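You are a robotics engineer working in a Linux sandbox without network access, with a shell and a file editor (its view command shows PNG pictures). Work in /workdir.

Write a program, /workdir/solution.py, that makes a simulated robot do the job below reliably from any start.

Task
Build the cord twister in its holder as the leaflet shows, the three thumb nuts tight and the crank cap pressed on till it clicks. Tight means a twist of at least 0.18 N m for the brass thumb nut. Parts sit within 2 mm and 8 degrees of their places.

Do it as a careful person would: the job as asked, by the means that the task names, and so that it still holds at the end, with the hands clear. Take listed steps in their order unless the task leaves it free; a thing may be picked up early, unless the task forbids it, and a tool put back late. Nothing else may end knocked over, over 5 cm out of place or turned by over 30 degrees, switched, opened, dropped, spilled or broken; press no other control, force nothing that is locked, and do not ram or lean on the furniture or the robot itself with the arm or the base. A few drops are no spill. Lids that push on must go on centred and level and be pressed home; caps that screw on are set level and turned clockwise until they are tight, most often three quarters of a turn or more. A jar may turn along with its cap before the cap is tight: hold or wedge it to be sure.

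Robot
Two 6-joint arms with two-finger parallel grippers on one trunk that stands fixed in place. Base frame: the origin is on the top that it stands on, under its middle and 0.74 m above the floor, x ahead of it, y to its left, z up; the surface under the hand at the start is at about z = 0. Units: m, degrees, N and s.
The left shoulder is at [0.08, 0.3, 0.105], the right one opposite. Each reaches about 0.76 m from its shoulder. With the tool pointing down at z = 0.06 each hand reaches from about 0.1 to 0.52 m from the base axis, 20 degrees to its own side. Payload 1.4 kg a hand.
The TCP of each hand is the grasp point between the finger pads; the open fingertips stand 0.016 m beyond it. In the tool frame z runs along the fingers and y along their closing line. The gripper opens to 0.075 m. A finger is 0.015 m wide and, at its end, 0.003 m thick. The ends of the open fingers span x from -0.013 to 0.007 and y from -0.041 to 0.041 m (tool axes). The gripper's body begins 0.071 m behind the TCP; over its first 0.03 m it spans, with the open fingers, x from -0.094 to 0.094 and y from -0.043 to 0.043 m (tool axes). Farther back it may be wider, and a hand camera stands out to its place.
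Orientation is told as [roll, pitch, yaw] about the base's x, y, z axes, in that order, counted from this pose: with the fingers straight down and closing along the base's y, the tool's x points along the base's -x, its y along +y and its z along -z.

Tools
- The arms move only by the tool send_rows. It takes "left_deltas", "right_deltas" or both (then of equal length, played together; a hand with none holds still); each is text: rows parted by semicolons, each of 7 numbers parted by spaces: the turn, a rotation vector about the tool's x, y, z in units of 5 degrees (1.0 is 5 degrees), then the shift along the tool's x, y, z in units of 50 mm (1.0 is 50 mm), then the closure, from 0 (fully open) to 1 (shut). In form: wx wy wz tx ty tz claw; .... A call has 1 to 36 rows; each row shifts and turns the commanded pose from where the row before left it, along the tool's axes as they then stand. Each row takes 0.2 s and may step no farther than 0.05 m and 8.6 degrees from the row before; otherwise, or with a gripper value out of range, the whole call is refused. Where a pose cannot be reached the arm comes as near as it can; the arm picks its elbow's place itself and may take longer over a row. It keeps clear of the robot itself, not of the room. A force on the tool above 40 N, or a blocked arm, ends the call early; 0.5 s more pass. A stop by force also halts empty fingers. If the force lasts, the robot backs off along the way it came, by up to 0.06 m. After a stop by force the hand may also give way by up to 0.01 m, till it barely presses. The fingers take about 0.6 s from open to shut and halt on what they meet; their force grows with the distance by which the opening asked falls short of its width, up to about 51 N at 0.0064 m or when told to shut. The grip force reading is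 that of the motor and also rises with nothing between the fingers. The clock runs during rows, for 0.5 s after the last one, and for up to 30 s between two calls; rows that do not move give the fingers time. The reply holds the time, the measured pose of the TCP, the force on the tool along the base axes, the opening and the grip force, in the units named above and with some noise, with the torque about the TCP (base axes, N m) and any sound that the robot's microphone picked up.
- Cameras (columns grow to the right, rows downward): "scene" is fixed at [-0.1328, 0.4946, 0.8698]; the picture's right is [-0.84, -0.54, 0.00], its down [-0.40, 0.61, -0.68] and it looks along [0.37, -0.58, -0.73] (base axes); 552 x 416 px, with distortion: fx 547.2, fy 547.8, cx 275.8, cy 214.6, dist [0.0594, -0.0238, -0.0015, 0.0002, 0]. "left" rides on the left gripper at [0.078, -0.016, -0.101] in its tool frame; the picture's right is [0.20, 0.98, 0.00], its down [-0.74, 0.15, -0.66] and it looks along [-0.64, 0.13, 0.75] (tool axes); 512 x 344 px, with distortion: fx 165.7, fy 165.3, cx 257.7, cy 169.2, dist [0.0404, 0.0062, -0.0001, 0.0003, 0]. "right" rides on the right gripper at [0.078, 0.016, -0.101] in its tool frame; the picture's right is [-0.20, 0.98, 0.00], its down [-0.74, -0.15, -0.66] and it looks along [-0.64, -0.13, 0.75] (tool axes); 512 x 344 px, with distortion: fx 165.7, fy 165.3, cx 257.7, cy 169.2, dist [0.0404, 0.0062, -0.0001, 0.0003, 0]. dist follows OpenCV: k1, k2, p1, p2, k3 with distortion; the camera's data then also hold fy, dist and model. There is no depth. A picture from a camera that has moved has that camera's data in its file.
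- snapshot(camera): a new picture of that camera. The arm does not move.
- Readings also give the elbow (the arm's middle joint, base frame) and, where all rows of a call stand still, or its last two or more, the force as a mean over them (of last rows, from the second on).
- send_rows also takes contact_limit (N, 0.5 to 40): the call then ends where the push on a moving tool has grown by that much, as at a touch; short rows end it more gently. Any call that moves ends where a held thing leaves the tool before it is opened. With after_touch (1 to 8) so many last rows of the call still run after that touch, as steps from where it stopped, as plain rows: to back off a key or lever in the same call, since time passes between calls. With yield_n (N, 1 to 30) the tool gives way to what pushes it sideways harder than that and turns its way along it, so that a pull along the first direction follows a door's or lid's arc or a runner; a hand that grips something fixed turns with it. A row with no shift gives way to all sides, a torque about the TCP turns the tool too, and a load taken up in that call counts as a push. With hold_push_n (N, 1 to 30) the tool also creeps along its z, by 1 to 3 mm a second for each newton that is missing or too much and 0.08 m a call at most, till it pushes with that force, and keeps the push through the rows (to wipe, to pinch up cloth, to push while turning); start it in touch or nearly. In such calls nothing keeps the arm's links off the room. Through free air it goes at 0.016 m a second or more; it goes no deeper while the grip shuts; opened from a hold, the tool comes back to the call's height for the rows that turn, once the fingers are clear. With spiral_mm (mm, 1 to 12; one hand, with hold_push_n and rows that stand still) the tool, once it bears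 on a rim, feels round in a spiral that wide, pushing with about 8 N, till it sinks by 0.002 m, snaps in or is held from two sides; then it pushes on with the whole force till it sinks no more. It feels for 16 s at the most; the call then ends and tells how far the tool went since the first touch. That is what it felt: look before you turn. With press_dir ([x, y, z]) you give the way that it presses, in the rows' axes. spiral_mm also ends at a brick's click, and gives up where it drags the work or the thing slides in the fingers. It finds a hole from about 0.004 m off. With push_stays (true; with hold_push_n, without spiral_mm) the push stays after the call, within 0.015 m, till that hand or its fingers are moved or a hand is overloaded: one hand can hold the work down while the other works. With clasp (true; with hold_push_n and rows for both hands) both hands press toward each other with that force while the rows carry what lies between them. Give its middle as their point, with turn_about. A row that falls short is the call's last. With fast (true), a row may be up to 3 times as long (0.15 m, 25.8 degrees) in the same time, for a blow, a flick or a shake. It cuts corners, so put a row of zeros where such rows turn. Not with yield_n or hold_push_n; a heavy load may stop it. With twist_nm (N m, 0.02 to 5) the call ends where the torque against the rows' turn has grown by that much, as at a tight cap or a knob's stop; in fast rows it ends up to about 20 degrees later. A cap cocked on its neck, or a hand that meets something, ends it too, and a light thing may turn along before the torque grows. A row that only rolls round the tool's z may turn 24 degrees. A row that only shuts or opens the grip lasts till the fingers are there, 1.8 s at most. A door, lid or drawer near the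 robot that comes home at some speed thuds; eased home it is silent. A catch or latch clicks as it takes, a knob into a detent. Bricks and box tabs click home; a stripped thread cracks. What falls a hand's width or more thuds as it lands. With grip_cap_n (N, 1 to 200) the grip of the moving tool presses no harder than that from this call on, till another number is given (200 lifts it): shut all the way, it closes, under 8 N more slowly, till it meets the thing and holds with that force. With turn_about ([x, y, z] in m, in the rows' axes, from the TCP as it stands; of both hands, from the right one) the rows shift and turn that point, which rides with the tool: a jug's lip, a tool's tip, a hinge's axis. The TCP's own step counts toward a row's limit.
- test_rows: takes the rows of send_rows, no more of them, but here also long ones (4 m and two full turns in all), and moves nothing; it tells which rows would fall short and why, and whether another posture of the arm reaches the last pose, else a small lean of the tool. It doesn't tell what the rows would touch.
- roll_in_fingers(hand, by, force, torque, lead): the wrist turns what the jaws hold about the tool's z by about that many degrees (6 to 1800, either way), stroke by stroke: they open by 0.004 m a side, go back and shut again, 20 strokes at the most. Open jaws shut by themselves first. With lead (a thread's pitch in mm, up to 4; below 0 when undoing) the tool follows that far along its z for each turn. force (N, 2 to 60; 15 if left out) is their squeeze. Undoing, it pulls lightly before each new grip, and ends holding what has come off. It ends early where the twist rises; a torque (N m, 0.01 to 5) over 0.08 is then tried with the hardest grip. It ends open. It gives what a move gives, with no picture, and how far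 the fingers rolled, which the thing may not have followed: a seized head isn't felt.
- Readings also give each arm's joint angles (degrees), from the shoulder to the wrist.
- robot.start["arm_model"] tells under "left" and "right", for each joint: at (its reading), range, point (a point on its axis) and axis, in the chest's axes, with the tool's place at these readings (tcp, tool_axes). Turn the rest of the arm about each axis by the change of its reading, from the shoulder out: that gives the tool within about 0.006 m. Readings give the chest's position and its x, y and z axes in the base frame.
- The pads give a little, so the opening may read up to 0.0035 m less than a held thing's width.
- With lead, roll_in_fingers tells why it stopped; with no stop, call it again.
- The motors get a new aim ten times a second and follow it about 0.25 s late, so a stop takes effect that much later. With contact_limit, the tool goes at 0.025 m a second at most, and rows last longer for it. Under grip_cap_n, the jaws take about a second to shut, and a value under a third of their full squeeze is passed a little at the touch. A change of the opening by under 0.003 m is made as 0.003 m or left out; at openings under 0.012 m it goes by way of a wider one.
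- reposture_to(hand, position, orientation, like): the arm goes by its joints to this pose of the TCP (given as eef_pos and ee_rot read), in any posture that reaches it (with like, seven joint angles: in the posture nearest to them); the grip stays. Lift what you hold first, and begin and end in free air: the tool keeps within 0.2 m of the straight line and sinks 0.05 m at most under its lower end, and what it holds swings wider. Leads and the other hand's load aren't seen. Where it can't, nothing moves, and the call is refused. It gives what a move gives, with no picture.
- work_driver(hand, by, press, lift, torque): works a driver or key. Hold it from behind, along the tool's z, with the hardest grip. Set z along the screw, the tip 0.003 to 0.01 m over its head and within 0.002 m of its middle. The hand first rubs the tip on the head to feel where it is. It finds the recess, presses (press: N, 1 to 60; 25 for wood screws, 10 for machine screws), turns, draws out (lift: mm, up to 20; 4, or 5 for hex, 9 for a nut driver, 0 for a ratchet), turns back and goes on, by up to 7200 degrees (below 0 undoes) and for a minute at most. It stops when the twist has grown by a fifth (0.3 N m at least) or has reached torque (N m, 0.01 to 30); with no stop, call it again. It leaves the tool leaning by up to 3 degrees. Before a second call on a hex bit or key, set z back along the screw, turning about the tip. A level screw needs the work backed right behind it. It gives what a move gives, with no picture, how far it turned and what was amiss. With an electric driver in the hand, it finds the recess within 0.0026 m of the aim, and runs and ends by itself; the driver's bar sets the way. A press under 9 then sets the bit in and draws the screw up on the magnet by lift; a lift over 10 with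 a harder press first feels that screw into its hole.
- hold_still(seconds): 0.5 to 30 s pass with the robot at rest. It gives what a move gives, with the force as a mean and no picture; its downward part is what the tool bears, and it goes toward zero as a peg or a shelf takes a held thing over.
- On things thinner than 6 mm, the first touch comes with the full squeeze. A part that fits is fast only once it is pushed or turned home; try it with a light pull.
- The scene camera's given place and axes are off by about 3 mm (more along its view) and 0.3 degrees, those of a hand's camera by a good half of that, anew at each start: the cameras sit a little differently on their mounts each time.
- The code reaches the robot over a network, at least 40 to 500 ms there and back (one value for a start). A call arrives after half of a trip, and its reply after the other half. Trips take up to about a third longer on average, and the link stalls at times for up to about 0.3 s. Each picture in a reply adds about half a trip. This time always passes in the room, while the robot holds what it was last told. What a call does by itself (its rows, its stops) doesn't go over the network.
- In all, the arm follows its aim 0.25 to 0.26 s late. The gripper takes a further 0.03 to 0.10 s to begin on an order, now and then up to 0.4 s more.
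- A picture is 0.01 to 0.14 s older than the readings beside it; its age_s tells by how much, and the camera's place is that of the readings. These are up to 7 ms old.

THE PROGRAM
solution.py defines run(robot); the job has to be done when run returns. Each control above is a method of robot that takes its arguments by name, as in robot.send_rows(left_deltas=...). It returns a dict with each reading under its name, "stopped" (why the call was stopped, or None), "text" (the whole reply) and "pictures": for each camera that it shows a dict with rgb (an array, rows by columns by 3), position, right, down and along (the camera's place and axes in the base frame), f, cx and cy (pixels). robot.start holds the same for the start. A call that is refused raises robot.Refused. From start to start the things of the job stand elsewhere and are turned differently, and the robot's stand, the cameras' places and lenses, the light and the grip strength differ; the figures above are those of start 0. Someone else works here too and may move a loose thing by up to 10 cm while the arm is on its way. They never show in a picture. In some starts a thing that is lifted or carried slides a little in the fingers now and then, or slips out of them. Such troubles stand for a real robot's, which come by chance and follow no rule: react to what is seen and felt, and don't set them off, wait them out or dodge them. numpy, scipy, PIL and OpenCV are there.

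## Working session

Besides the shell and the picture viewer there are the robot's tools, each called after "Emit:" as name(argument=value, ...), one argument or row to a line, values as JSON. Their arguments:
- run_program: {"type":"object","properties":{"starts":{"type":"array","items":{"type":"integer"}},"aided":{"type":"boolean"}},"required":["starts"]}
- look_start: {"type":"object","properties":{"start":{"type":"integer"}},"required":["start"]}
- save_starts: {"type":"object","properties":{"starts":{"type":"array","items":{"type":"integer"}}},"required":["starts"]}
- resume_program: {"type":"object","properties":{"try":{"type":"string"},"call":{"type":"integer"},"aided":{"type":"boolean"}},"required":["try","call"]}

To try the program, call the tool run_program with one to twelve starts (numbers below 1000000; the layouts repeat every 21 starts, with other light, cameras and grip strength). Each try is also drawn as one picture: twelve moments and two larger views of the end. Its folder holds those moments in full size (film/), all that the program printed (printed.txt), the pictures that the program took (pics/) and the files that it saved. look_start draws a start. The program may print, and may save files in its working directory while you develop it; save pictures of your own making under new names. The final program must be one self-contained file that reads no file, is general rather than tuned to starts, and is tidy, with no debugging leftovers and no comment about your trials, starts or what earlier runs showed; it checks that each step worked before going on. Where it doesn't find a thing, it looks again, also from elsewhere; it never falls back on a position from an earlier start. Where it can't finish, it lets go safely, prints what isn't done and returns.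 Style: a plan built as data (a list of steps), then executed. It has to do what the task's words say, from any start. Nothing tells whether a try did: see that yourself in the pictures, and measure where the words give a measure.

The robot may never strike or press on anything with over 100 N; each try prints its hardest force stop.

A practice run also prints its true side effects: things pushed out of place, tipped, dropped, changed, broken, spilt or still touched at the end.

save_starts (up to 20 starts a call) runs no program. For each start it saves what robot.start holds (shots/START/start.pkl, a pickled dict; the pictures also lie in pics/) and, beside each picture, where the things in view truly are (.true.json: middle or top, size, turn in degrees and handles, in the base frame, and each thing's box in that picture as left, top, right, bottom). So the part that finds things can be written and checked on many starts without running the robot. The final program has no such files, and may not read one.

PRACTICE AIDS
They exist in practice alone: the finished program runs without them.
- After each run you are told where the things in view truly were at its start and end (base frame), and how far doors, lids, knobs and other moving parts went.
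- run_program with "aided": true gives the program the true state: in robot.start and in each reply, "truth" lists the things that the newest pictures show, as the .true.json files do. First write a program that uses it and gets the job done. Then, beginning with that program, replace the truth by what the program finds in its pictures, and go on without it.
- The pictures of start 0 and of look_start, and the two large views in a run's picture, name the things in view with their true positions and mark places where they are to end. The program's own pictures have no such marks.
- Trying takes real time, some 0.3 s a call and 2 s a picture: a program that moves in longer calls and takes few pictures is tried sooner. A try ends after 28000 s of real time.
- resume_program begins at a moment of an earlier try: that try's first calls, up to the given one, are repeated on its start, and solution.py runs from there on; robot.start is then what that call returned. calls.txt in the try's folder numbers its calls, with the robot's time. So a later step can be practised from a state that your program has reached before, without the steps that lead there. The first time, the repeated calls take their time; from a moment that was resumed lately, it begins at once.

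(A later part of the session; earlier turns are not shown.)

```bash
cd /workdir; cat src/k_plan.py src/e_arm.py
```

```text
# ---------------------------------------------------------------- choosing a grasp

APPROACH = 35 * MM
LET_GO = 6 * MM
SPARE_OPENINGS = np.array([14, 8, 5]) * MM
RELAY_RISE = 15 * MM
NUT_OPENING = 36 * MM


@dataclass
class Move:
    """How one arm takes a part and where it brings it. The ways are offsets from the tool's poses."""

    arm: Arm
    part: Part
    grip: Grip
    hand: np.ndarray
    cost: float
    start: np.ndarray
    opening: float
    way_in: np.ndarray
    way_up: np.ndarray
    goal: np.ndarray
    way_out: np.ndarray


def spins(count):
    return pose(axis_turn(2, np.arange(count) * 2 * math.pi / count))


@functools.lru_cache(maxsize=None)
def pinches(kind):
    """Ways to pinch a kind of part: the tool in its frame, the grips, and costs. Round parts are pinched along their y."""
    found = []
    for grip in kind.grips:
        leans = np.arange(-180, 180, 7.5) if kind.round else np.arange(-90, 91, 15) if grip.dislike > 3 else np.arange(-45, 46, 7.5)
        heights = np.linspace(*grip.z, 3 + int(np.ptp(grip.z) / 16))
        lean, height, depth = (column.ravel() for column in np.meshgrid(np.radians(leans), heights, (5, 9, 12, 14)))
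        rotations = axis_turn(1, lean) @ TOOL_DOWN
        hands = pose(rotations, (height[:, None] * UP - rotations[..., 2] * depth[:, None]) * MM)
        x, _, z = np.moveaxis(place(inverse(hands), np.linspace(*grip.z, 40)[:, None] * UP * MM), -1, 0) / MM
        contact = ((z < 15) & (z > -8) & (x < 5.5) & (x > -5 - (16 - z) / 3)).mean(1) * np.ptp(grip.z)
        costs = grip.dislike + 0.3 * ramp(contact, 14, 7) + 3 * ramp(contact, 6, 3) ** 2
        if grip.lean is not None:
            costs += np.abs(lean / DEG - grip.lean) / 8
        for spin in spins(1 if kind.round else 2 if grip.flat else 18):
            spun = shifted(spin @ hands, grip.x * MM * EX)
            good = (contact > 3) & (hand_cloud(round(grip.width + 3), 1).clearance(spun, kind.solids(WORLD)) > 0.9 * MM)
            found.append((spun[good], np.full(good.sum(), grip), costs[good]))
    return joined(found)


def like_frames(kind, frame, count=24):
    """All frames in which a part would look as it does in this one."""
    if not kind.round:
        return frame[None]
    axis = frame[:3, 2]
    level = unit(np.cross(UP, axis) + 1e-6 * unit(np.cross(axis, frame[:3, 0])))
    frames = pose(np.stack([np.cross(level, axis), level, axis], 1), frame[:3, 3]) @ spins(count)
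    return np.concatenate([frames, frames @ pose(TOOL_DOWN, kind.height * UP)]) if kind.either_way_up else frames


def tightness(room):
    """The cost of passing something closely."""
    return np.where(room > 0.6 * MM, 4 * ramp(room, 3.5 * MM, 0.6 * MM) ** 2 + 0.5 * ramp(room, 8 * MM, 0), np.inf)


def awkwardness(arm, tools):
    """The cost of tool poses for an arm: leaning, stretching, nearing the joints' limits, and a flat line of sight."""
    q = arm.joints(tools)
    slack = arm.slack(q)
    cost = (1.5 * ramp(slack, 9 * DEG, 2 * DEG) ** 2 + ramp(q[..., 2], 65 * DEG, 25 * DEG) + 0.2 * ramp(np.abs(q[..., 4]), 0, 60 * DEG)
            + 0.6 * (1 + tools[..., 2, 2]) + 2 * ramp(tools[..., 2, :3] @ arm.told_mount[:3, 3], 85 * MM, 10 * MM))
    return np.where(slack > 2 * DEG, cost, np.inf)


def clearest_way(arm, tool, ways, solids, opening, load=None):
    """Of straight ways from a tool pose, the one of least cost, and that cost."""
    shares = np.array([0.15, 0.3, 0.5, 0.75, 1])[:, None]
    q = arm.joints(shifted(tool, np.array(ways)[:, None] * shares))
    room = arm.clearance(np.nan_to_num(q), solids, opening).reshape(len(ways), -1)
    costs = tightness(room.min(1)) + 2 * ramp(room[:, -1], 12 * MM, 0) + np.where(arm.slack(q).min(1) > DEG, 0, np.inf)
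    if load:
        room = load.clearance(shifted(tool, np.array([0 * UP, *ways])[:, None] * shares), solids).reshape(-1, len(shares))
        costs += 3 * ramp(room[1:].min(1), min(room[0, 0], 0), min(room[0, 0], 0) - 3 * MM) + ramp(room[1:, -1], 8 * MM, 0)
    return ways[costs.argmin()], costs.min()


class Holds:
    """The costs for an arm of each pinch at each of some frames: to take a part there or, given a rise, to bring it there.

    The costs start as lower bounds. Only the promising ones are checked, first for room, then for ways in and out.
    """

    def __init__(self, arm, kind, frames, solids, rise=None, sweep=0, choices=None):
        self.arm, self.kind, self.frames, self.solids, self.rise = arm, kind, frames, solids, rise
        self.hands, self.grips, costs = choices or pinches(kind)
        tilts = frames[:, 2] @ self.hands
        corners = np.concatenate([corners.reshape(-1, 3) for corners, _ in hand_pieces(0.02, arm.sign)])
        self.over_table = tightness((tilts[..., :3] @ corners.T).min(-1) + tilts[..., 3])
        pinch, frame = np.nonzero((tilts[..., 2] < -0.3) & (self.over_table < np.inf))
        tools = frames[frame] @ self.hands[pinch]
        own = awkwardness(arm, tools)
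        own = own / 2 + costs[pinch] if rise is None else np.maximum(own, awkwardness(arm, shifted(tools, rise * UP)))
        if sweep:
            turns = pose(axis_turn(2, np.outer((1, -1), np.linspace(0, sweep, 5))))[:, :, None]
            own = np.maximum(own, awkwardness(arm, shifted(frames[frame] @ turns @ self.hands[pinch], rise * UP / 2)).max(1).min(0))
        self.costs = np.full(tilts.shape[:2], np.inf)
        self.costs[pinch, frame] = own + self.over_table[pinch, frame]
        self.openings, self.ways = np.zeros(self.costs.shape), {}

    def shun(self, failures):
        """Makes tool poses near those of failed grasps dearer."""
        for failed in failures:
            near = inverse(failed) @ self.frames @ self.hands[:, None]
            self.costs += 2.5 * (norm(near[..., :3, 3]) < 25 * MM) * (np.trace(near[..., :3, :3], axis1=-2, axis2=-1) > 2.8)

    def check_room(self, pinch, frame):
        q = self.arm.joints(self.frames[frame] @ self.hands[pinch])
        openings = self.grips[pinch[0]].width * MM + (SPARE_OPENINGS if self.rise is None else np.array([LET_GO]))
        costs = np.array([tightness(self.arm.clearance(q, self.solids, opening)) + extra for opening, extra in zip(openings, (0, 0.6, 2))])
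        self.costs[pinch, frame] += costs.min(0) - self.over_table[pinch, frame]
        self.openings[pinch, frame] = openings[costs.argmin(0)]

    def check_ways(self, pinch, frame):
        arm, tool, width = self.arm, self.frames[frame] @ self.hands[pinch], self.grips[pinch].width * MM
        backs = [APPROACH * unit(share * UP - (1 - share) * tool[:3, 2]) for share in (0, 0.5, 1)]
        with_part = np.concatenate([self.solids, self.kind.solids(self.frames[frame])])
        empty, first = clearest_way(arm, tool, backs + [0.6 * way for way in backs], with_part, self.openings[pinch, frame])
        if self.rise is None:
            load, lifts = Cloud(place(inverse(self.hands[pinch]), self.kind.points)), [0.7 * way for way in backs[::-1]]
            sunk = self.kind.points[signed_distance(self.solids, place(self.frames[frame], self.kind.points)).min(1) < -2.5 * MM]
            if len(sunk) and self.frames[frame][2, 2] > 0.9:
                lifts = [(sunk[:, 2].max() + 20 * MM) * UP]
            laden, second = clearest_way(arm, tool, lifts, self.solids, width, load)
        else:
            laden, second = clearest_way(arm, tool, [self.rise * UP], self.solids, width)
        self.ways[pinch, frame] = empty, laden
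        self.costs[pinch, frame] += (first + second) / 2 - 0.5

    def best(self, other):
        """The best pinch and frame together with the holds at the move's other end; None if that took more checking."""
        total = self.costs + other.costs.min(1, keepdims=True)
        best = np.unravel_index(total.argmin(), total.shape)
        if best in self.ways or total[best] == np.inf:
            return best
        if self.openings[best]:
            self.check_ways(*best)
        else:
            total[(self.openings > 0) | (self.grips != self.grips[best[0]])[:, None]] = np.inf
            self.check_room(*np.unravel_index(np.argsort(total, None, "stable")[:min(64, np.isfinite(total).sum())], total.shape))
        return None


def least_cost(take, bring):
    return (take.costs.min(1) + bring.costs.min(1)).min()


def best_move(part, takes, brings, limit=np.inf):
    """The cheapest move, given each arm's holds at both ends; None if there is none under the limit."""
    for _ in range(300):
        take, bring = min(zip(takes, brings), key=lambda ends: least_cost(*ends))
        if least_cost(take, bring) >= limit:
            return None
        first = take.best(bring)
        last = first and bring.best(take)
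        if last and first[0] == last[0]:
            return Move(take.arm, part, take.grips[first[0]], take.hands[first[0]], least_cost(take, bring), take.frames[first[1]],
                        take.openings[first], *take.ways[first], bring.frames[last[1]], bring.ways[last][0])
    return None


class Planner:
    """Finds moves for one part among the things on the bench."""

    def __init__(self, bench, part, solids=None):
        self.bench, self.part, self.kind = bench, part, part.kind
        self.solids = bench.solids(part) if solids is None else solids
        self.takes = self.holds(like_frames(part.kind, part.frame))
        for holds in self.takes:
            holds.shun(bench.failed_grasps)

    def holds(self, frames, rise=None, sweep=0):
        return [Holds(arm, self.kind, frames, self.solids, rise, sweep) for arm in self.bench.free_arms]

    def pick_up(self):
        return best_move(self.part, self.takes, self.takes)

    def grasp_cost(self):
        move = self.pick_up()
        return move.cost / 2 if move else 20

    def shove(self):
        """A push with closed fingers that gives the part more room: the arm, the tool's four poses, and the part's shift."""
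        part, solids, draw = self.part, self.solids, self.bench.random.uniform
        offsets, cloud, best = place(part.frame, self.kind.points) - part.heart, Cloud(self.kind.points), (np.inf, None)
        for way in heading(draw(0, 1) + np.arange(12) * 30 * DEG):
            room = cloud.clearance(shifted(part.frame, (np.arange(0, 51, 5)[:, None] * way + 3 * UP) * MM), solids)
            shift = 5 * MM * (np.cumprod(room > min(room[0], MM) - 1.5 * MM).sum() - 1) * way
            rotations = tool_rotation(draw(-math.pi, math.pi, 1500), draw(-0.9, 0.9, 1500), draw(-0.7, 0.7, 1500))
            tips = pose(rotations, part.heart + max(offsets[:, 2].min() + 6 * MM, -4 * MM) * UP - 16 * MM * rotations[..., 2])
            start = shifted(tips, ((offsets @ way).min() - draw(4, 12, (1500, 1)) * MM) * way)
            end = shifted(tips, shift - (self.kind.lead.span + 4) * MM * way)
            tools = np.stack([shifted(start, APPROACH * UP), start, end, shifted(end, APPROACH * UP - 3 * MM * way)], 1)
            for arm in self.bench.free_arms if norm(shift) > 12 * MM else []:
                costs = awkwardness(arm, tools).max(1)
                some = np.argsort(costs)[:min(150, np.isfinite(costs).sum())]
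                q = arm.joints(tools[some])
                way_down = np.linspace(q[:, 0], q[:, 1], 3), np.r_[solids, part.solids]
                way_on = np.concatenate([np.linspace(q[:, 1], q[:, 2], 4), q[None, :, 3]]), solids
                costs = costs[some] + sum(tightness(arm.clearance(path, things, 0).reshape(path.shape[:2]).min(0)) for path, things in (way_down, way_on))
                if len(some) and costs.min() < best[0]:
                    cost = costs.min() + Planner(self.bench, Part(self.kind, shifted(part.frame, shift)), solids).grasp_cost() - 40 * norm(shift) + 2
                    best = min(best, (cost, (arm, tools[some[costs.argmin()]], shift)), key=lambda choice: choice[0])
        return best[1]

    def towards(self, seat, at_once=True):
        """The next move that takes the part towards a seat, and whether it ends there.

        Where no single grasp serves well, the part is first put down elsewhere, turned so that the next grasp does.
        """
        part, takes = self.part, self.takes
        seats = self.holds(seat.frames(self.bench.origin), seat.rise * MM, seat.sweep * DEG)
        best = best_move(part, takes, seats) if at_once else None
        direct, limit = True, best.cost - 2.5 if best else np.inf
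        if limit < 1.5:
            return best, direct
        stops = [[self.holds(like_frames(self.kind, frame, 8 if abs(frame[2, 2]) > 0.9 else 2), rise) for rise in (RELAY_RISE, None)]
                 for frame in self.bench.resting_places(part)]

        def onward(stop):
            return min(min(map(least_cost, stop[1], seats)), 9 + 2 * min(np.sort(holds.costs.min(1))[:60].clip(0, 5).mean() for holds in stop[1]))

        for _ in range(min(25, len(stops))):
            bounds = [min(map(least_cost, takes, stop[0])) + onward(stop) for stop in stops]
            if min(bounds) >= limit - 0.3:
                break
            stop = stops.pop(np.argmin(bounds))
            move = best_move(part, takes, stop[0], limit - onward(stop))
            if move:
                best_move(part, stop[1], seats, limit - move.cost)
                if move.cost + onward(stop) < limit:
                    best, direct, limit = move, False, move.cost + onward(stop)
        return best, direct


def widest_stroke(arm, part, solids):
    """How an arm can best turn a nut on its stud: the move that begins a stroke, and the stroke's angle."""
    best, frames = (None, 0), part.frame @ spins(72)
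    for lean in (-13, -6, -20, 0):
        rotation = axis_turn(1, lean * DEG) @ TOOL_DOWN
        hand = pose(rotation, (11 * UP - 8 * rotation[:, 2]) * MM)
        q = arm.joints(shifted(frames @ hand, np.array([0, 20])[:, None, None] * MM * UP))
        free = (arm.slack(q).min(0) > 5 * DEG) & (arm.clearance(np.nan_to_num(q[0]), solids, NUT_OPENING) > MM)
        runs, count = ndimage.label(np.tile(free, 2))
        for run in (np.flatnonzero(runs == k + 1) for k in range(count)):
            angle = (len(run) - 1) // 6 * 30 * DEG
            if angle > best[1]:
                start = frames[run[len(run) // 2 + round(angle / DEG / 10)] % 72]
                best = Move(arm, part, NUT.grips[0], hand, 0, start, NUT_OPENING, 20 * MM * UP, None, start, 20 * MM * UP), angle
    return best


# ---------------------------------------------------------------- moving an arm

class Trouble(Exception):
    """Something went otherwise than planned; the step may be tried again."""


class Unfinished(Exception):
    """The job cannot go on."""


ROW_SHIFT, ROW_TURN = 0.05, 5 * DEG
STIFFNESS = np.array([80.0, 80, 80, 10, 10, 10])


def between(a, b, shift=0.01, angle=4 * DEG):
    """Poses on the straight way from a to b, without a."""
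    step = difference(b, a)
    count = max(1, math.ceil(norm(step[:3]) / shift), math.ceil(norm(step[3:]) / angle))
    return np.array([nudged(a, step * (k + 1) / count) for k in range(count)])


def joint_steps(a, b, angle=3 * DEG):
    return np.linspace(a, b, 2 + int(np.abs(b - a).max() / angle))[1:]


class Arm(Body):
    """An arm's readings, the pose it was last told to take, and its basic moves."""

    def __init__(self, robot, side):
        super().__init__(side, robot.start)
        self.limits[2, 0] = 25 * DEG
        self.robot, self.claw, self.trim, self.held = robot, 0.0, np.zeros(3), None
        self.random, self.clicked = np.random.default_rng(1), False
        self.note(robot.start)
        self.command = self.read

    def note(self, reply):
        self.read = self.read_pose(reply)
        self.q = self.told_joints(self.read)
        self.opening = reply[self.side + "_opening"]
        self.twist = reply[self.side + "_ft_torque"][2]
        self.clicked |= any(sound in line for line in reply["text"].split("\n") if "heard" in line for sound in ("snap", "click"))
        self.reply = reply

    @property
    def tool(self):
        return self.true_pose(self.q)

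    def play(self, steps, **options):
        """Sends poses, in the terms of the readings, and finger openings as rows. Gives why it stopped early, if it did."""
        rows = []
        for step in steps:
            if np.isscalar(step):
                self.claw, step = 1 - min(step, OPEN) / OPEN, self.command
            for told in between(self.command, step, 0.048, (25 if options.get("fast") else 8.4) * DEG):
                way, self.command = inverse(self.command) @ told, told
                rows.append(" ".join(f"{value:.5f}" for value in (*turn_vector(way[:3, :3]) / ROW_TURN, *way[:3, 3] / ROW_SHIFT, self.claw)))
        for first in range(0, len(rows), 36):
            try:
                self.note(self.robot.send_rows(**{self.side + "_deltas": ";".join(rows[first:first + 36])}, **options))
            except self.robot.Refused as refusal:
                raise Unfinished(f"a move was refused: {refusal}") from None
            if self.reply["stopped"] or "out of reach" in self.reply["text"]:
                self.command = self.read
                return self.reply["stopped"] or "out of reach"
        return None

    def move(self, steps, **options):
        stopped = self.play(steps, **options)
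        if stopped:
            raise Trouble(f"the {self.side} arm was {stopped.split(';')[0]}")

    def follow(self, corners, solids=None, load=None, rest=0):
        """Moves through joint positions, the slower the nearer things are, since the arm cuts corners."""
        told = [self.command]
        for a, b in zip([self.told_joints(self.command), *corners], corners):
            q = joint_steps(a, b, 0.25 * DEG)
            room = np.full(len(q), Cloud.FAR) if solids is None else np.repeat(self.clearance(q[::8], solids, load=load), 8)
            paces = np.maximum(ndimage.minimum_filter1d(room, 33) / Cloud.FAR, 0.55) ** 2
            fine = self.told_pose(q)
            for here, beyond, pace in zip(fine, fine[1:], paces):
                step = difference(beyond, told[-1])
                if norm(step[:3]) > 0.042 * pace or norm(step[3:]) > 8 * DEG * math.sqrt(pace):
                    told.append(here)
            told.append(fine[-1])
        self.move(told[1:] + told[-1:] * rest)
        self.trim = np.zeros(3)

    def travel(self, goal, solids, load=None, rest=0):
        self.follow(self.route(goal, solids, load), solids, load, rest)

    def aim(self, tool, push=(0, 0, 0), point=(0, 0, 0), twist=0.0):
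        """The pose to ask for so that the soft joints rest at a true pose while a point of the tool pushes and twists."""
        q = self.joints(shifted(tool, self.trim))
        points, axes, told = joint_axes(q)
        q = q + dot(axes, np.cross(place(told, point) - points, push) + twist * UP) / STIFFNESS
        if self.slack(q) < 0:
            raise Trouble(f"out of the {self.side} arm's reach")
        return self.told_pose(q)

    def glide(self, tool, stride=8 * MM, rest=0, **load):
        """Moves straight to a true pose."""
        goal = self.aim(tool, **load)
        self.move([*between(self.command, goal, stride), *[goal] * rest])

    def settle(self, tool, within=0.8 * MM, point=(0, 0, 0), tries=3):
        """Moves to a true pose and makes up for the joints' friction until a point of the tool is there."""
        self.glide(tool, rest=1)
        for _ in range(tries):
            miss = place(tool, point) - place(self.tool, point)
            if norm(miss) < within:
                break
            self.trim = self.trim + 0.7 * miss
            self.glide(tool)

    def set_jaws(self, opening, **options):
        self.play([opening], **options)

    def look(self):
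        view = View(self.robot.snapshot(camera=self.side)["pictures"][self.side], self)
        view.q, view.pose = self.q, self.mount
        cover_up(view, [skin(corners, 10) for corners, _ in hand_pieces(self.opening, self.sign)[:-2]], 4)
        view.pose = self.camera(self.q)
        return view

    def solids(self):
        tool, (shoulder, elbow, pitch, cross) = self.true_chain(self.q)
        return hand_solids(tool, self.opening, self.sign) + [rod(shoulder, elbow, 50), rod(elbow, pitch, 50), rod(pitch, cross, 45)]

    def clearance(self, q, solids, opening=None, load=None):
        """The room around the arm, its hand and a load (a cloud in the tool frame) at joint positions."""
        q = np.reshape(q, (-1, 6))
        tool, centres = self.true_chain(q)
        hand = hand_cloud(round((self.opening if opening is None else opening) / MM), self.sign)
        shares = np.linspace(0, 1, 7)[:, None]
        links = np.concatenate([centres[:, k, None] * (1 - shares) + centres[:, k + 1, None] * shares for k in (1, 2)], 1)
        own = segment_gap(place(tool, hand.middles), centres[:, 0], centres[:, 1]) - hand.radii - 0.03
        own = np.where(own > 0, own + 12 * MM, own)
        room = [hand.clearance(tool, solids), signed_distance(solids, links).min((1, 2), initial=1) - 0.045, own.min(1, initial=1)]
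        return np.min(room + ([load.clearance(tool, solids)] if load else []), 0)

    def effort(self, q, start=None):
        return norm((q - (self.q if start is None else start)) * (1.5, 1.5, 1.5, 1, 1, 0.6))

    def route(self, goal, solids, load=None):
        """Joint positions to pass on a clear way to a goal: straight if possible, else lifted or round about."""
        if self.slack(goal) < 0:
            raise Trouble(f"out of the {self.side} arm's reach")
        ends = np.array([self.q, goal])
        end_room, end_slack = self.clearance(ends, solids, load=load), self.slack(ends).min()

        def clear(q):
            wanted = np.minimum(margin, (end_room - MM + 2.5 * margin * self.effort(q[:, None], ends)).min(1))
            return (self.clearance(q, solids, load=load) >= wanted) & (self.slack(q) > min(end_slack - DEG, DEG))

        lift = np.array([0, -1, 0, 0, 0, 0]) * DEG
        raised = self.joints(shifted(self.true_pose(ends)[:, None], np.array([[20], [45], [80]]) * MM * UP))
        lifted = np.concatenate([*raised, *(ends[:, None] + np.array([[6], [13], [22], [35]]) * lift)])
        for count, margin in ((0, 26 * MM), (50, 22 * MM), (50, 14 * MM), (200, 9 * MM)):
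            draw = self.random.uniform(0, 1, (2, count, 1))
            stops = np.r_[lifted, ends[0] + (ends[1] - ends[0]) * draw[0] + 45 * lift * draw[1] + self.random.normal(0, 16 * DEG, (count, 6))]
            stops = stops[self.slack(stops) > DEG]
            stops = np.r_[ends, stops[clear(stops)]]
            costs, known = self.effort(stops[:, None], stops) ** (1 + count / 300) + 0.1, set()
            for _ in range(30 + count):
                before, way = sparse.csgraph.dijkstra(costs, indices=1, return_predecessors=True)[1], [0]
                while before[way[-1]] >= 0:
                    way.append(before[way[-1]])
                for a, b in set(zip(way, way[1:])) - known:
                    q = joint_steps(stops[a], stops[b], 2 * DEG)
                    if not all(clear(q[k::3]).all() for k in range(min(3, len(q)))):
                        costs[a, b] = costs[b, a] = 0
                        break
                    known.add((a, b))
                else:
                    if len(way) > 1:
                        return stops[way[1:]]
                    break
        raise Trouble(f"no clear way for the {self.side} arm")

    def viewpoints(self, target, distances, elevations, count=4000):
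        """Reachable joint positions from which the camera shows a point, clear of the fingers; and the eyes."""
        draw = self.random.uniform
        back = (axis_turn(2, draw(0, 2 * math.pi, count)) @ axis_turn(1, math.pi / 2 - np.radians(draw(*elevations, count))))
        off_middle = axis_turn(0, np.radians(draw(-30, -17, count))) @ axis_turn(1, np.radians(draw(-15, 15, count)))
        rotation = back @ TOOL_DOWN @ axis_turn(2, draw(0, 2 * math.pi, count)) @ off_middle
        eyes = target + back[:, :, 2] * draw(*distances, (count, 1))
        q = self.joints(pose(rotation, eyes) @ inverse(self.mount))
        reached = self.slack(q) > 4 * DEG
        return q[reached], eyes[reached]
```

```bash
cd /workdir; cat src/g_paddle.py src/h_parts.py
```

```text
# ---------------------------------------------------------------- the paddle and its holder

DECK, DECK_RADIUS = 59, 68
BUSH_HOLES = 36 * heading(np.radians([0, 120, -120]))[:, :2]
STUDS = 52 * heading(np.radians([60, -60, 180]))[:, :2]
RACK_SPOTS = np.array([(15, 167, 44), (15, 222, 44)])
TABLE = block(WORLD, (-200, 900), (-900, 900), (-100, 0))
DECK_HOLES = [(at, 6) for at in BUSH_HOLES] + [((0, 0), 4.2)]


def mosaic(views, grid, channel):
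    """The mean of a colour measure over the views that show each point of a grid."""
    total, count = np.zeros(grid.shape[:-1]), np.zeros(grid.shape[:-1])
    for view in views:
        pixels = view.project(grid)
        weight = view.shows(pixels) * (view.local(grid)[..., 2] > 0) / norm(grid - view.eye) ** 4
        total += weight * channel(sample(view.rgb, pixels))
        count += weight
    return (total / np.maximum(count, 1e-9)).astype(np.float32)


def find_paddle(views, lowest=DECK - 18, askew=28):
    """The paddle's frame, found as a light wooden disc with holes; and how well it matches."""
    step = 3 * MM
    patch = level_grid((-27 * step, 27.5 * step), (-27 * step, 27.5 * step), step) / MM
    best = -1, None
    for height in np.arange(lowest, DECK + 19, 6) * MM:
        grid = level_grid((0.14, 0.56), (-0.5, 0.3), step, height) if askew < 90 else level_grid((0, 0.65), (-0.65, 0.5), step, height)
        wood = mosaic(views, grid, lambda image: image[..., 0] - image[..., 2])
        for yaw in np.radians(np.arange(-askew, askew + 1, 4)):
            at = (patch @ axis_turn(2, yaw))[..., :2]
            light = np.maximum(np.clip((DECK_RADIUS - norm(at)) / 4 + 0.5, 0, 1), (at[..., 0] < 0) & (np.abs(at[..., 1]) < 15))
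            holes = sum(np.clip((radius - norm(at - middle)) / 4 + 0.5, 0, 1) for middle, radius in DECK_HOLES)
            match = cv2.matchTemplate(wood, (light - 2 * holes).astype(np.float32), cv2.TM_CCOEFF_NORMED)
            i, j = np.unravel_index(match.argmax(), match.shape)
            if match[i, j] > best[0]:
                best = match[i, j], flat_pose(*grid[i + 27, j + 27, :2], yaw, height - DECK * MM)
    return best[1], best[0]


def holder_solids(frame):
    legs = [block(frame @ flat_pose(0, 0, angle), (58, 79), (-9.5, 9.5), (10, 56)) for angle in np.radians([60, -60, 150, -150])]
    return legs + [block(frame, (-125, 90), (-85, 85), (0, 10)), block(frame, (-122, -100), (-26, 26), (10, DECK))]


def room_solids(frame):
    """The robot's own stand, the leaflets and the neighbouring kits."""
    leaflets = frame @ pose(axis_turn(1, 29 * DEG), (0.18, 0, 0))
    feet = [solid for y in (300, -300) for solid in (post(WORLD, 48, (0, 140), (60, y)), block(WORLD, (22, 98), (y - 102, y + 102), (0, 8)))]
    return feet + [post(WORLD, 40, (0, 900)), post(WORLD, 65, (0, 45)),
                   block(leaflets, (0, 100), (-295, 228), (0, 400)), block(leaflets, (0, 100), (410, 900), (0, 400)),
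                   block(frame, (-120, 160), (360, 460), (0, 8)), block(frame, (-120, 160), (367, 455), (0, 30)),
                   block(frame, (-110, 165), (476, 900), (0, 60)), block(frame, (-100, 150), (500, 900), (0, 170)),
                   block(frame, (-130, 300), (-900, -375), (0, 35)), block(frame, (170, 300), (-900, -400), (0, 400))]


def paddle_edges(frame):
    """Points and tangents of the edges of the paddle's top; the wood lies to their left."""
    rim = circle(DECK_RADIUS * MM, 90, (0, 0, DECK * MM))
    pieces = [[column[rim[0][:, 0] > -64 * MM] for column in rim]]
    for at, radius in DECK_HOLES:
        points, tangents = circle(radius * MM, 16, np.array([*at, DECK - 0.3]) * MM)
        pieces.append((points, -tangents))
    for side in (1, -1):
        pieces.append(polyline(np.array([(-72, 15 * side, DECK), (-112, 15 * side, DECK)])[::side] * MM, 5 * MM))
    points, tangents = joined(pieces)
    return place(frame, points), tangents @ frame[:3, :3].T


def paddle_equations(view, frame, solids, tolerance):
    """Equations for a nudge of the view that puts the paddle's edges where the picture shows them."""
    points, tangents = paddle_edges(frame)
    seen = in_sight(solids, view.eye, points) & (view.local(points)[:, 2] > 0.03) & (norm(points - view.eye) < 0.36)
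    seen &= view.shows(view.project(points))
    rows, misses, _ = edge_equations(view, points[seen], tangents[seen], tolerance, darkening)
    return np.c_[-rows, np.cross(rows, points[seen] - view.eye)], misses


# ---------------------------------------------------------------- the parts

BRASS, BLACK, CREAM, RED, GREEN, BROWN, WOOD, STEEL = range(8)
HOLE = -2


@dataclass(frozen=True)
class Piece:
    """A cylinder or, without a radius, a box of one colour; mm in the part's frame, z up as built."""

    colour: int
    z: tuple
    radius: float = 0
    x: tuple = (0, 0)
    y: tuple = (0, 0)
    teeth: int = 0

    def solid(self, frame):
        return block(frame, self.x, self.y, self.z, self.radius)

    @property
    def span(self):
        return self.radius + min(np.ptp(self.x), np.ptp(self.y)) / 2

    @property
    def bulk(self):
        """The piece as it looks: a gear's outline lies within its tips."""
        return replace(self, radius=self.radius - 1.5) if self.teeth else self

    def edges(self, spacing):
        if self.radius:
            count = max(12, round(2 * math.pi * self.radius / spacing))
            return joined([circle(self.radius * MM, count, np.array([self.x[0], self.y[0], z]) * MM) for z in self.z])
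        ring = [(self.x[i], self.y[j]) for i, j in ((0, 0), (1, 0), (1, 1), (0, 1), (0, 0))]
        lines = [[(*xy, z) for xy in ring] for z in self.z] + [[(*xy, z) for z in self.z] for xy in ring[1:]]
        return joined([polyline(np.array(line) * MM, spacing * MM) for line in lines])

    def flanks(self, eye):
        """The two straight lines that bound a cylinder as seen from an eye."""
        middle = np.array([self.x[0], self.y[0], 0]) * MM
        way = eye - middle
        angles = math.atan2(way[1], way[0]) + np.array([-1, 1]) * math.acos(min(1, self.radius * MM / norm(way[:2])))
        heights = np.arange(self.z[0] + 1, self.z[1] - 0.5, 2.0) * MM
        points = (middle + self.radius * MM * heading(angles)[:, None] + heights[:, None] * UP).reshape(-1, 3)
        return points, 0 * points + UP


@dataclass(frozen=True)
class Grip:
    """An upright stretch of a part that fingers can pinch (mm); a flat one only along the part's y."""

    width: float
    z: tuple
    x: float = 0
    flat: bool = False
    dislike: float = 0
    lean: float = None


@dataclass(eq=False)
class Kind:
    """A kind of part: its pieces, its holes as (z, radius, x, y) on the end faces, and where to hold it."""

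    name: str
    count: int
    pieces: tuple
    holes: tuple = ()
    grips: tuple = ()
    rests: tuple = (0, 90, 180)
    leans: tuple = (25, 50, 130)
    either_way_up: bool = False
    round: bool = True

    def __post_init__(self):
        self.height = max(piece.z[1] for piece in self.pieces) * MM
        self.stem = min(piece.z[1] for piece in self.pieces) * MM
        self.middle = self.height / 2 * UP
        self.colours = np.array([piece.colour for piece in self.pieces])
        self.lead = self.pieces[0]
        own = [piece for piece in self.pieces if piece.colour == self.lead.colour]
        self.heart = np.average([np.mean([piece.x, piece.y, piece.z], 1) for piece in own], 0,
                                [piece.span * np.ptp(piece.z) for piece in own]) * MM
        self.girth = norm(joined([piece.edges(2) for piece in own])[0] - self.heart).max() * 1.1 + 3 * MM
        self.bulk = np.array([piece.bulk.solid(WORLD) for piece in self.pieces])
        self.rims = joined([piece.bulk.edges(2 + piece.span / 16) for piece in self.pieces])
        self.mouths = [circle(radius * MM, 12, np.array([x, y, z]) * MM) for z, radius, x, y in self.holes]
        levels = [replace(piece, z=(z, z)) for piece in self.pieces for z in np.linspace(*piece.z, 2 + int(np.ptp(piece.z) / 6))]
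        self.points = np.unique(np.concatenate([level.edges(3 + level.span / 16)[0] for level in levels]), axis=0)
        self.size = norm(self.points - self.middle).max()

    def solids(self, frame):
        return [piece.solid(frame) for piece in self.pieces]

    def colour_along(self, eye, points):
        """The colour met on the way from an eye through points, all in the part's frame; -1 past the part."""
        hits = first_hits(self.bulk, eye, points)
        return np.where(np.isfinite(hits.min(1)), self.colours[hits.argmin(1)], -1)

    def outline(self, eye):
        """The edges in sight of an eye: points, tangents, and the colours to their left and right."""
        points, tangents = joined([self.rims] + [piece.bulk.flanks(eye) for piece in self.pieces if piece.radius])
        seen = in_sight(self.bulk, eye, points)
        points, tangents = points[seen], tangents[seen]
        aside = 0.4 * MM * unit(np.cross(points - eye, tangents))
        sides = self.colour_along(eye, np.concatenate([points - aside, points + aside])).reshape(2, -1).T
        edges = [(points, tangents, sides)]
        for points, tangents in self.mouths:
            upward = points[0, 2] > 0
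            if unit(eye - points[0])[2] * (1 if upward else -1) > 0.35:
                seen = in_sight(self.bulk, eye, points)
                edges.append((points[seen], tangents[seen] * (-1 if upward else 1), np.tile((self.colours[0], HOLE), (seen.sum(), 1))))
        return joined(edges)


BUSH = Kind("brass bush", 3, (Piece(BRASS, (8, 16.5), 8.3), Piece(BRASS, (0, 8), 5.6)),
            ((16.5, 3.2, 0, 0), (0, 3.2, 0, 0)), (Grip(17, (8, 16.5)),), (0, 71, 90, 180), (35, 130))
PINION = Kind("pinion spindle", 3, (Piece(CREAM, (36, 45.5), 14, teeth=12), Piece(CREAM, (45.5, 54.7), 6.6), Piece(STEEL, (0, 36), 2.8)),
              (), (Grip(28, (36, 45.5)), Grip(13.5, (45.5, 54.7), dislike=1.8)), (73, 90, 180), (0, 40, 115))
DRIVE = Kind("drive gear", 1, (Piece(RED, (17, 26.3), 26, teeth=24), Piece(RED, (26.3, 36), 7.3), Piece(RED, (8, 17), 7.3),
                               Piece(STEEL, (0, 8), 4), Piece(STEEL, (36, 59), 4.9), Piece(STEEL, (59, 70), 4.2), Piece(STEEL, (70, 80), 2.9)),
             (), (Grip(10, (36, 59)),), (37,), (0, 110))
SPACER = Kind("spacer", 3, (Piece(BLACK, (0, 27.8), 6.8),), ((27.8, 3.3, 0, 0), (0, 3.3, 0, 0)), (Grip(14, (8, 28)),), (0, 90, 180), (35, 65), either_way_up=True)
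COVER = Kind("gear cover", 1, (Piece(GREEN, (0, 5), 64), Piece(GREEN, (5, 19), 10.8)),
             ((19, 5.2, 0, 0), *((5, 3.4, *at) for at in STUDS)), (Grip(22, (5, 19), lean=-7.5),), (0,), (), round=False)
NUT = Kind("brass thumb nut", 3, (Piece(BRASS, (4, 14), 12.7), Piece(BRASS, (0, 4), 6.8)),
           ((14, 3.2, 0, 0), (0, 3.2, 0, 0)), (Grip(26, (4, 14)),))
CRANK = Kind("crank", 1, (Piece(BROWN, (12, 39.5), 7.5, (47, 47)), Piece(STEEL, (0, 12), x=(-9, 55.8), y=(-8.8, 8.8))), ((12, 4, 0, 0),),
             (Grip(18, (0, 12), 14, flat=True), Grip(18, (0, 12), 24, flat=True, dislike=0.3), Grip(15, (14, 39), 47, dislike=6)), (0,), (18, -18), round=False)
CAP = Kind("crank cap", 1, (Piece(BLACK, (0, 12.3), 7.9),), ((0, 3.1, 0, 0),), (Grip(16, (0, 12.3)),))
RACK = Kind("rack", 1, (Piece(WOOD, (0, 4), x=(-120, 145), y=(115, 275)), Piece(WOOD, (0, 14), x=(-120, -65), y=(115, 275)),
                        Piece(WOOD, (0, 44), x=(-10, 40), y=(115, 275)), Piece(WOOD, (0, 14), x=(88, 132), y=(173, 217))))
TRAY = Kind("tray", 1, (Piece(WOOD, (0, 8), x=(-120, 165), y=(-275, -115)), *(Piece(WOOD, (8, 20), 2.5, (-45, -45), (y, y)) for y in (-140, -195, -250))))
PADDLE = Kind("paddle", 1, (Piece(WOOD, (50, DECK), DECK_RADIUS), Piece(WOOD, (50, DECK), x=(-130, -60), y=(-15, 15)),
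                            *(Piece(STEEL, (DECK, 106), 3, (x, x), (y, y)) for x, y in STUDS)),
              tuple((DECK, radius, *at) for at, radius in DECK_HOLES), (Grip(30, (50, DECK), -84, flat=True),), (0,), (), round=False)
KINDS = (BUSH, PINION, DRIVE, SPACER, COVER, NUT, CRANK, CAP)


@dataclass(eq=False)
class Part:
    kind: Kind
    frame: np.ndarray
    score: float = 1.0
    seated: bool = False
    inspected: bool = False
    confirmed: bool = False

    @property
    def solids(self):
        return self.kind.solids(self.frame)

    @property
    def heart(self):
        return place(self.frame, self.kind.heart)
```

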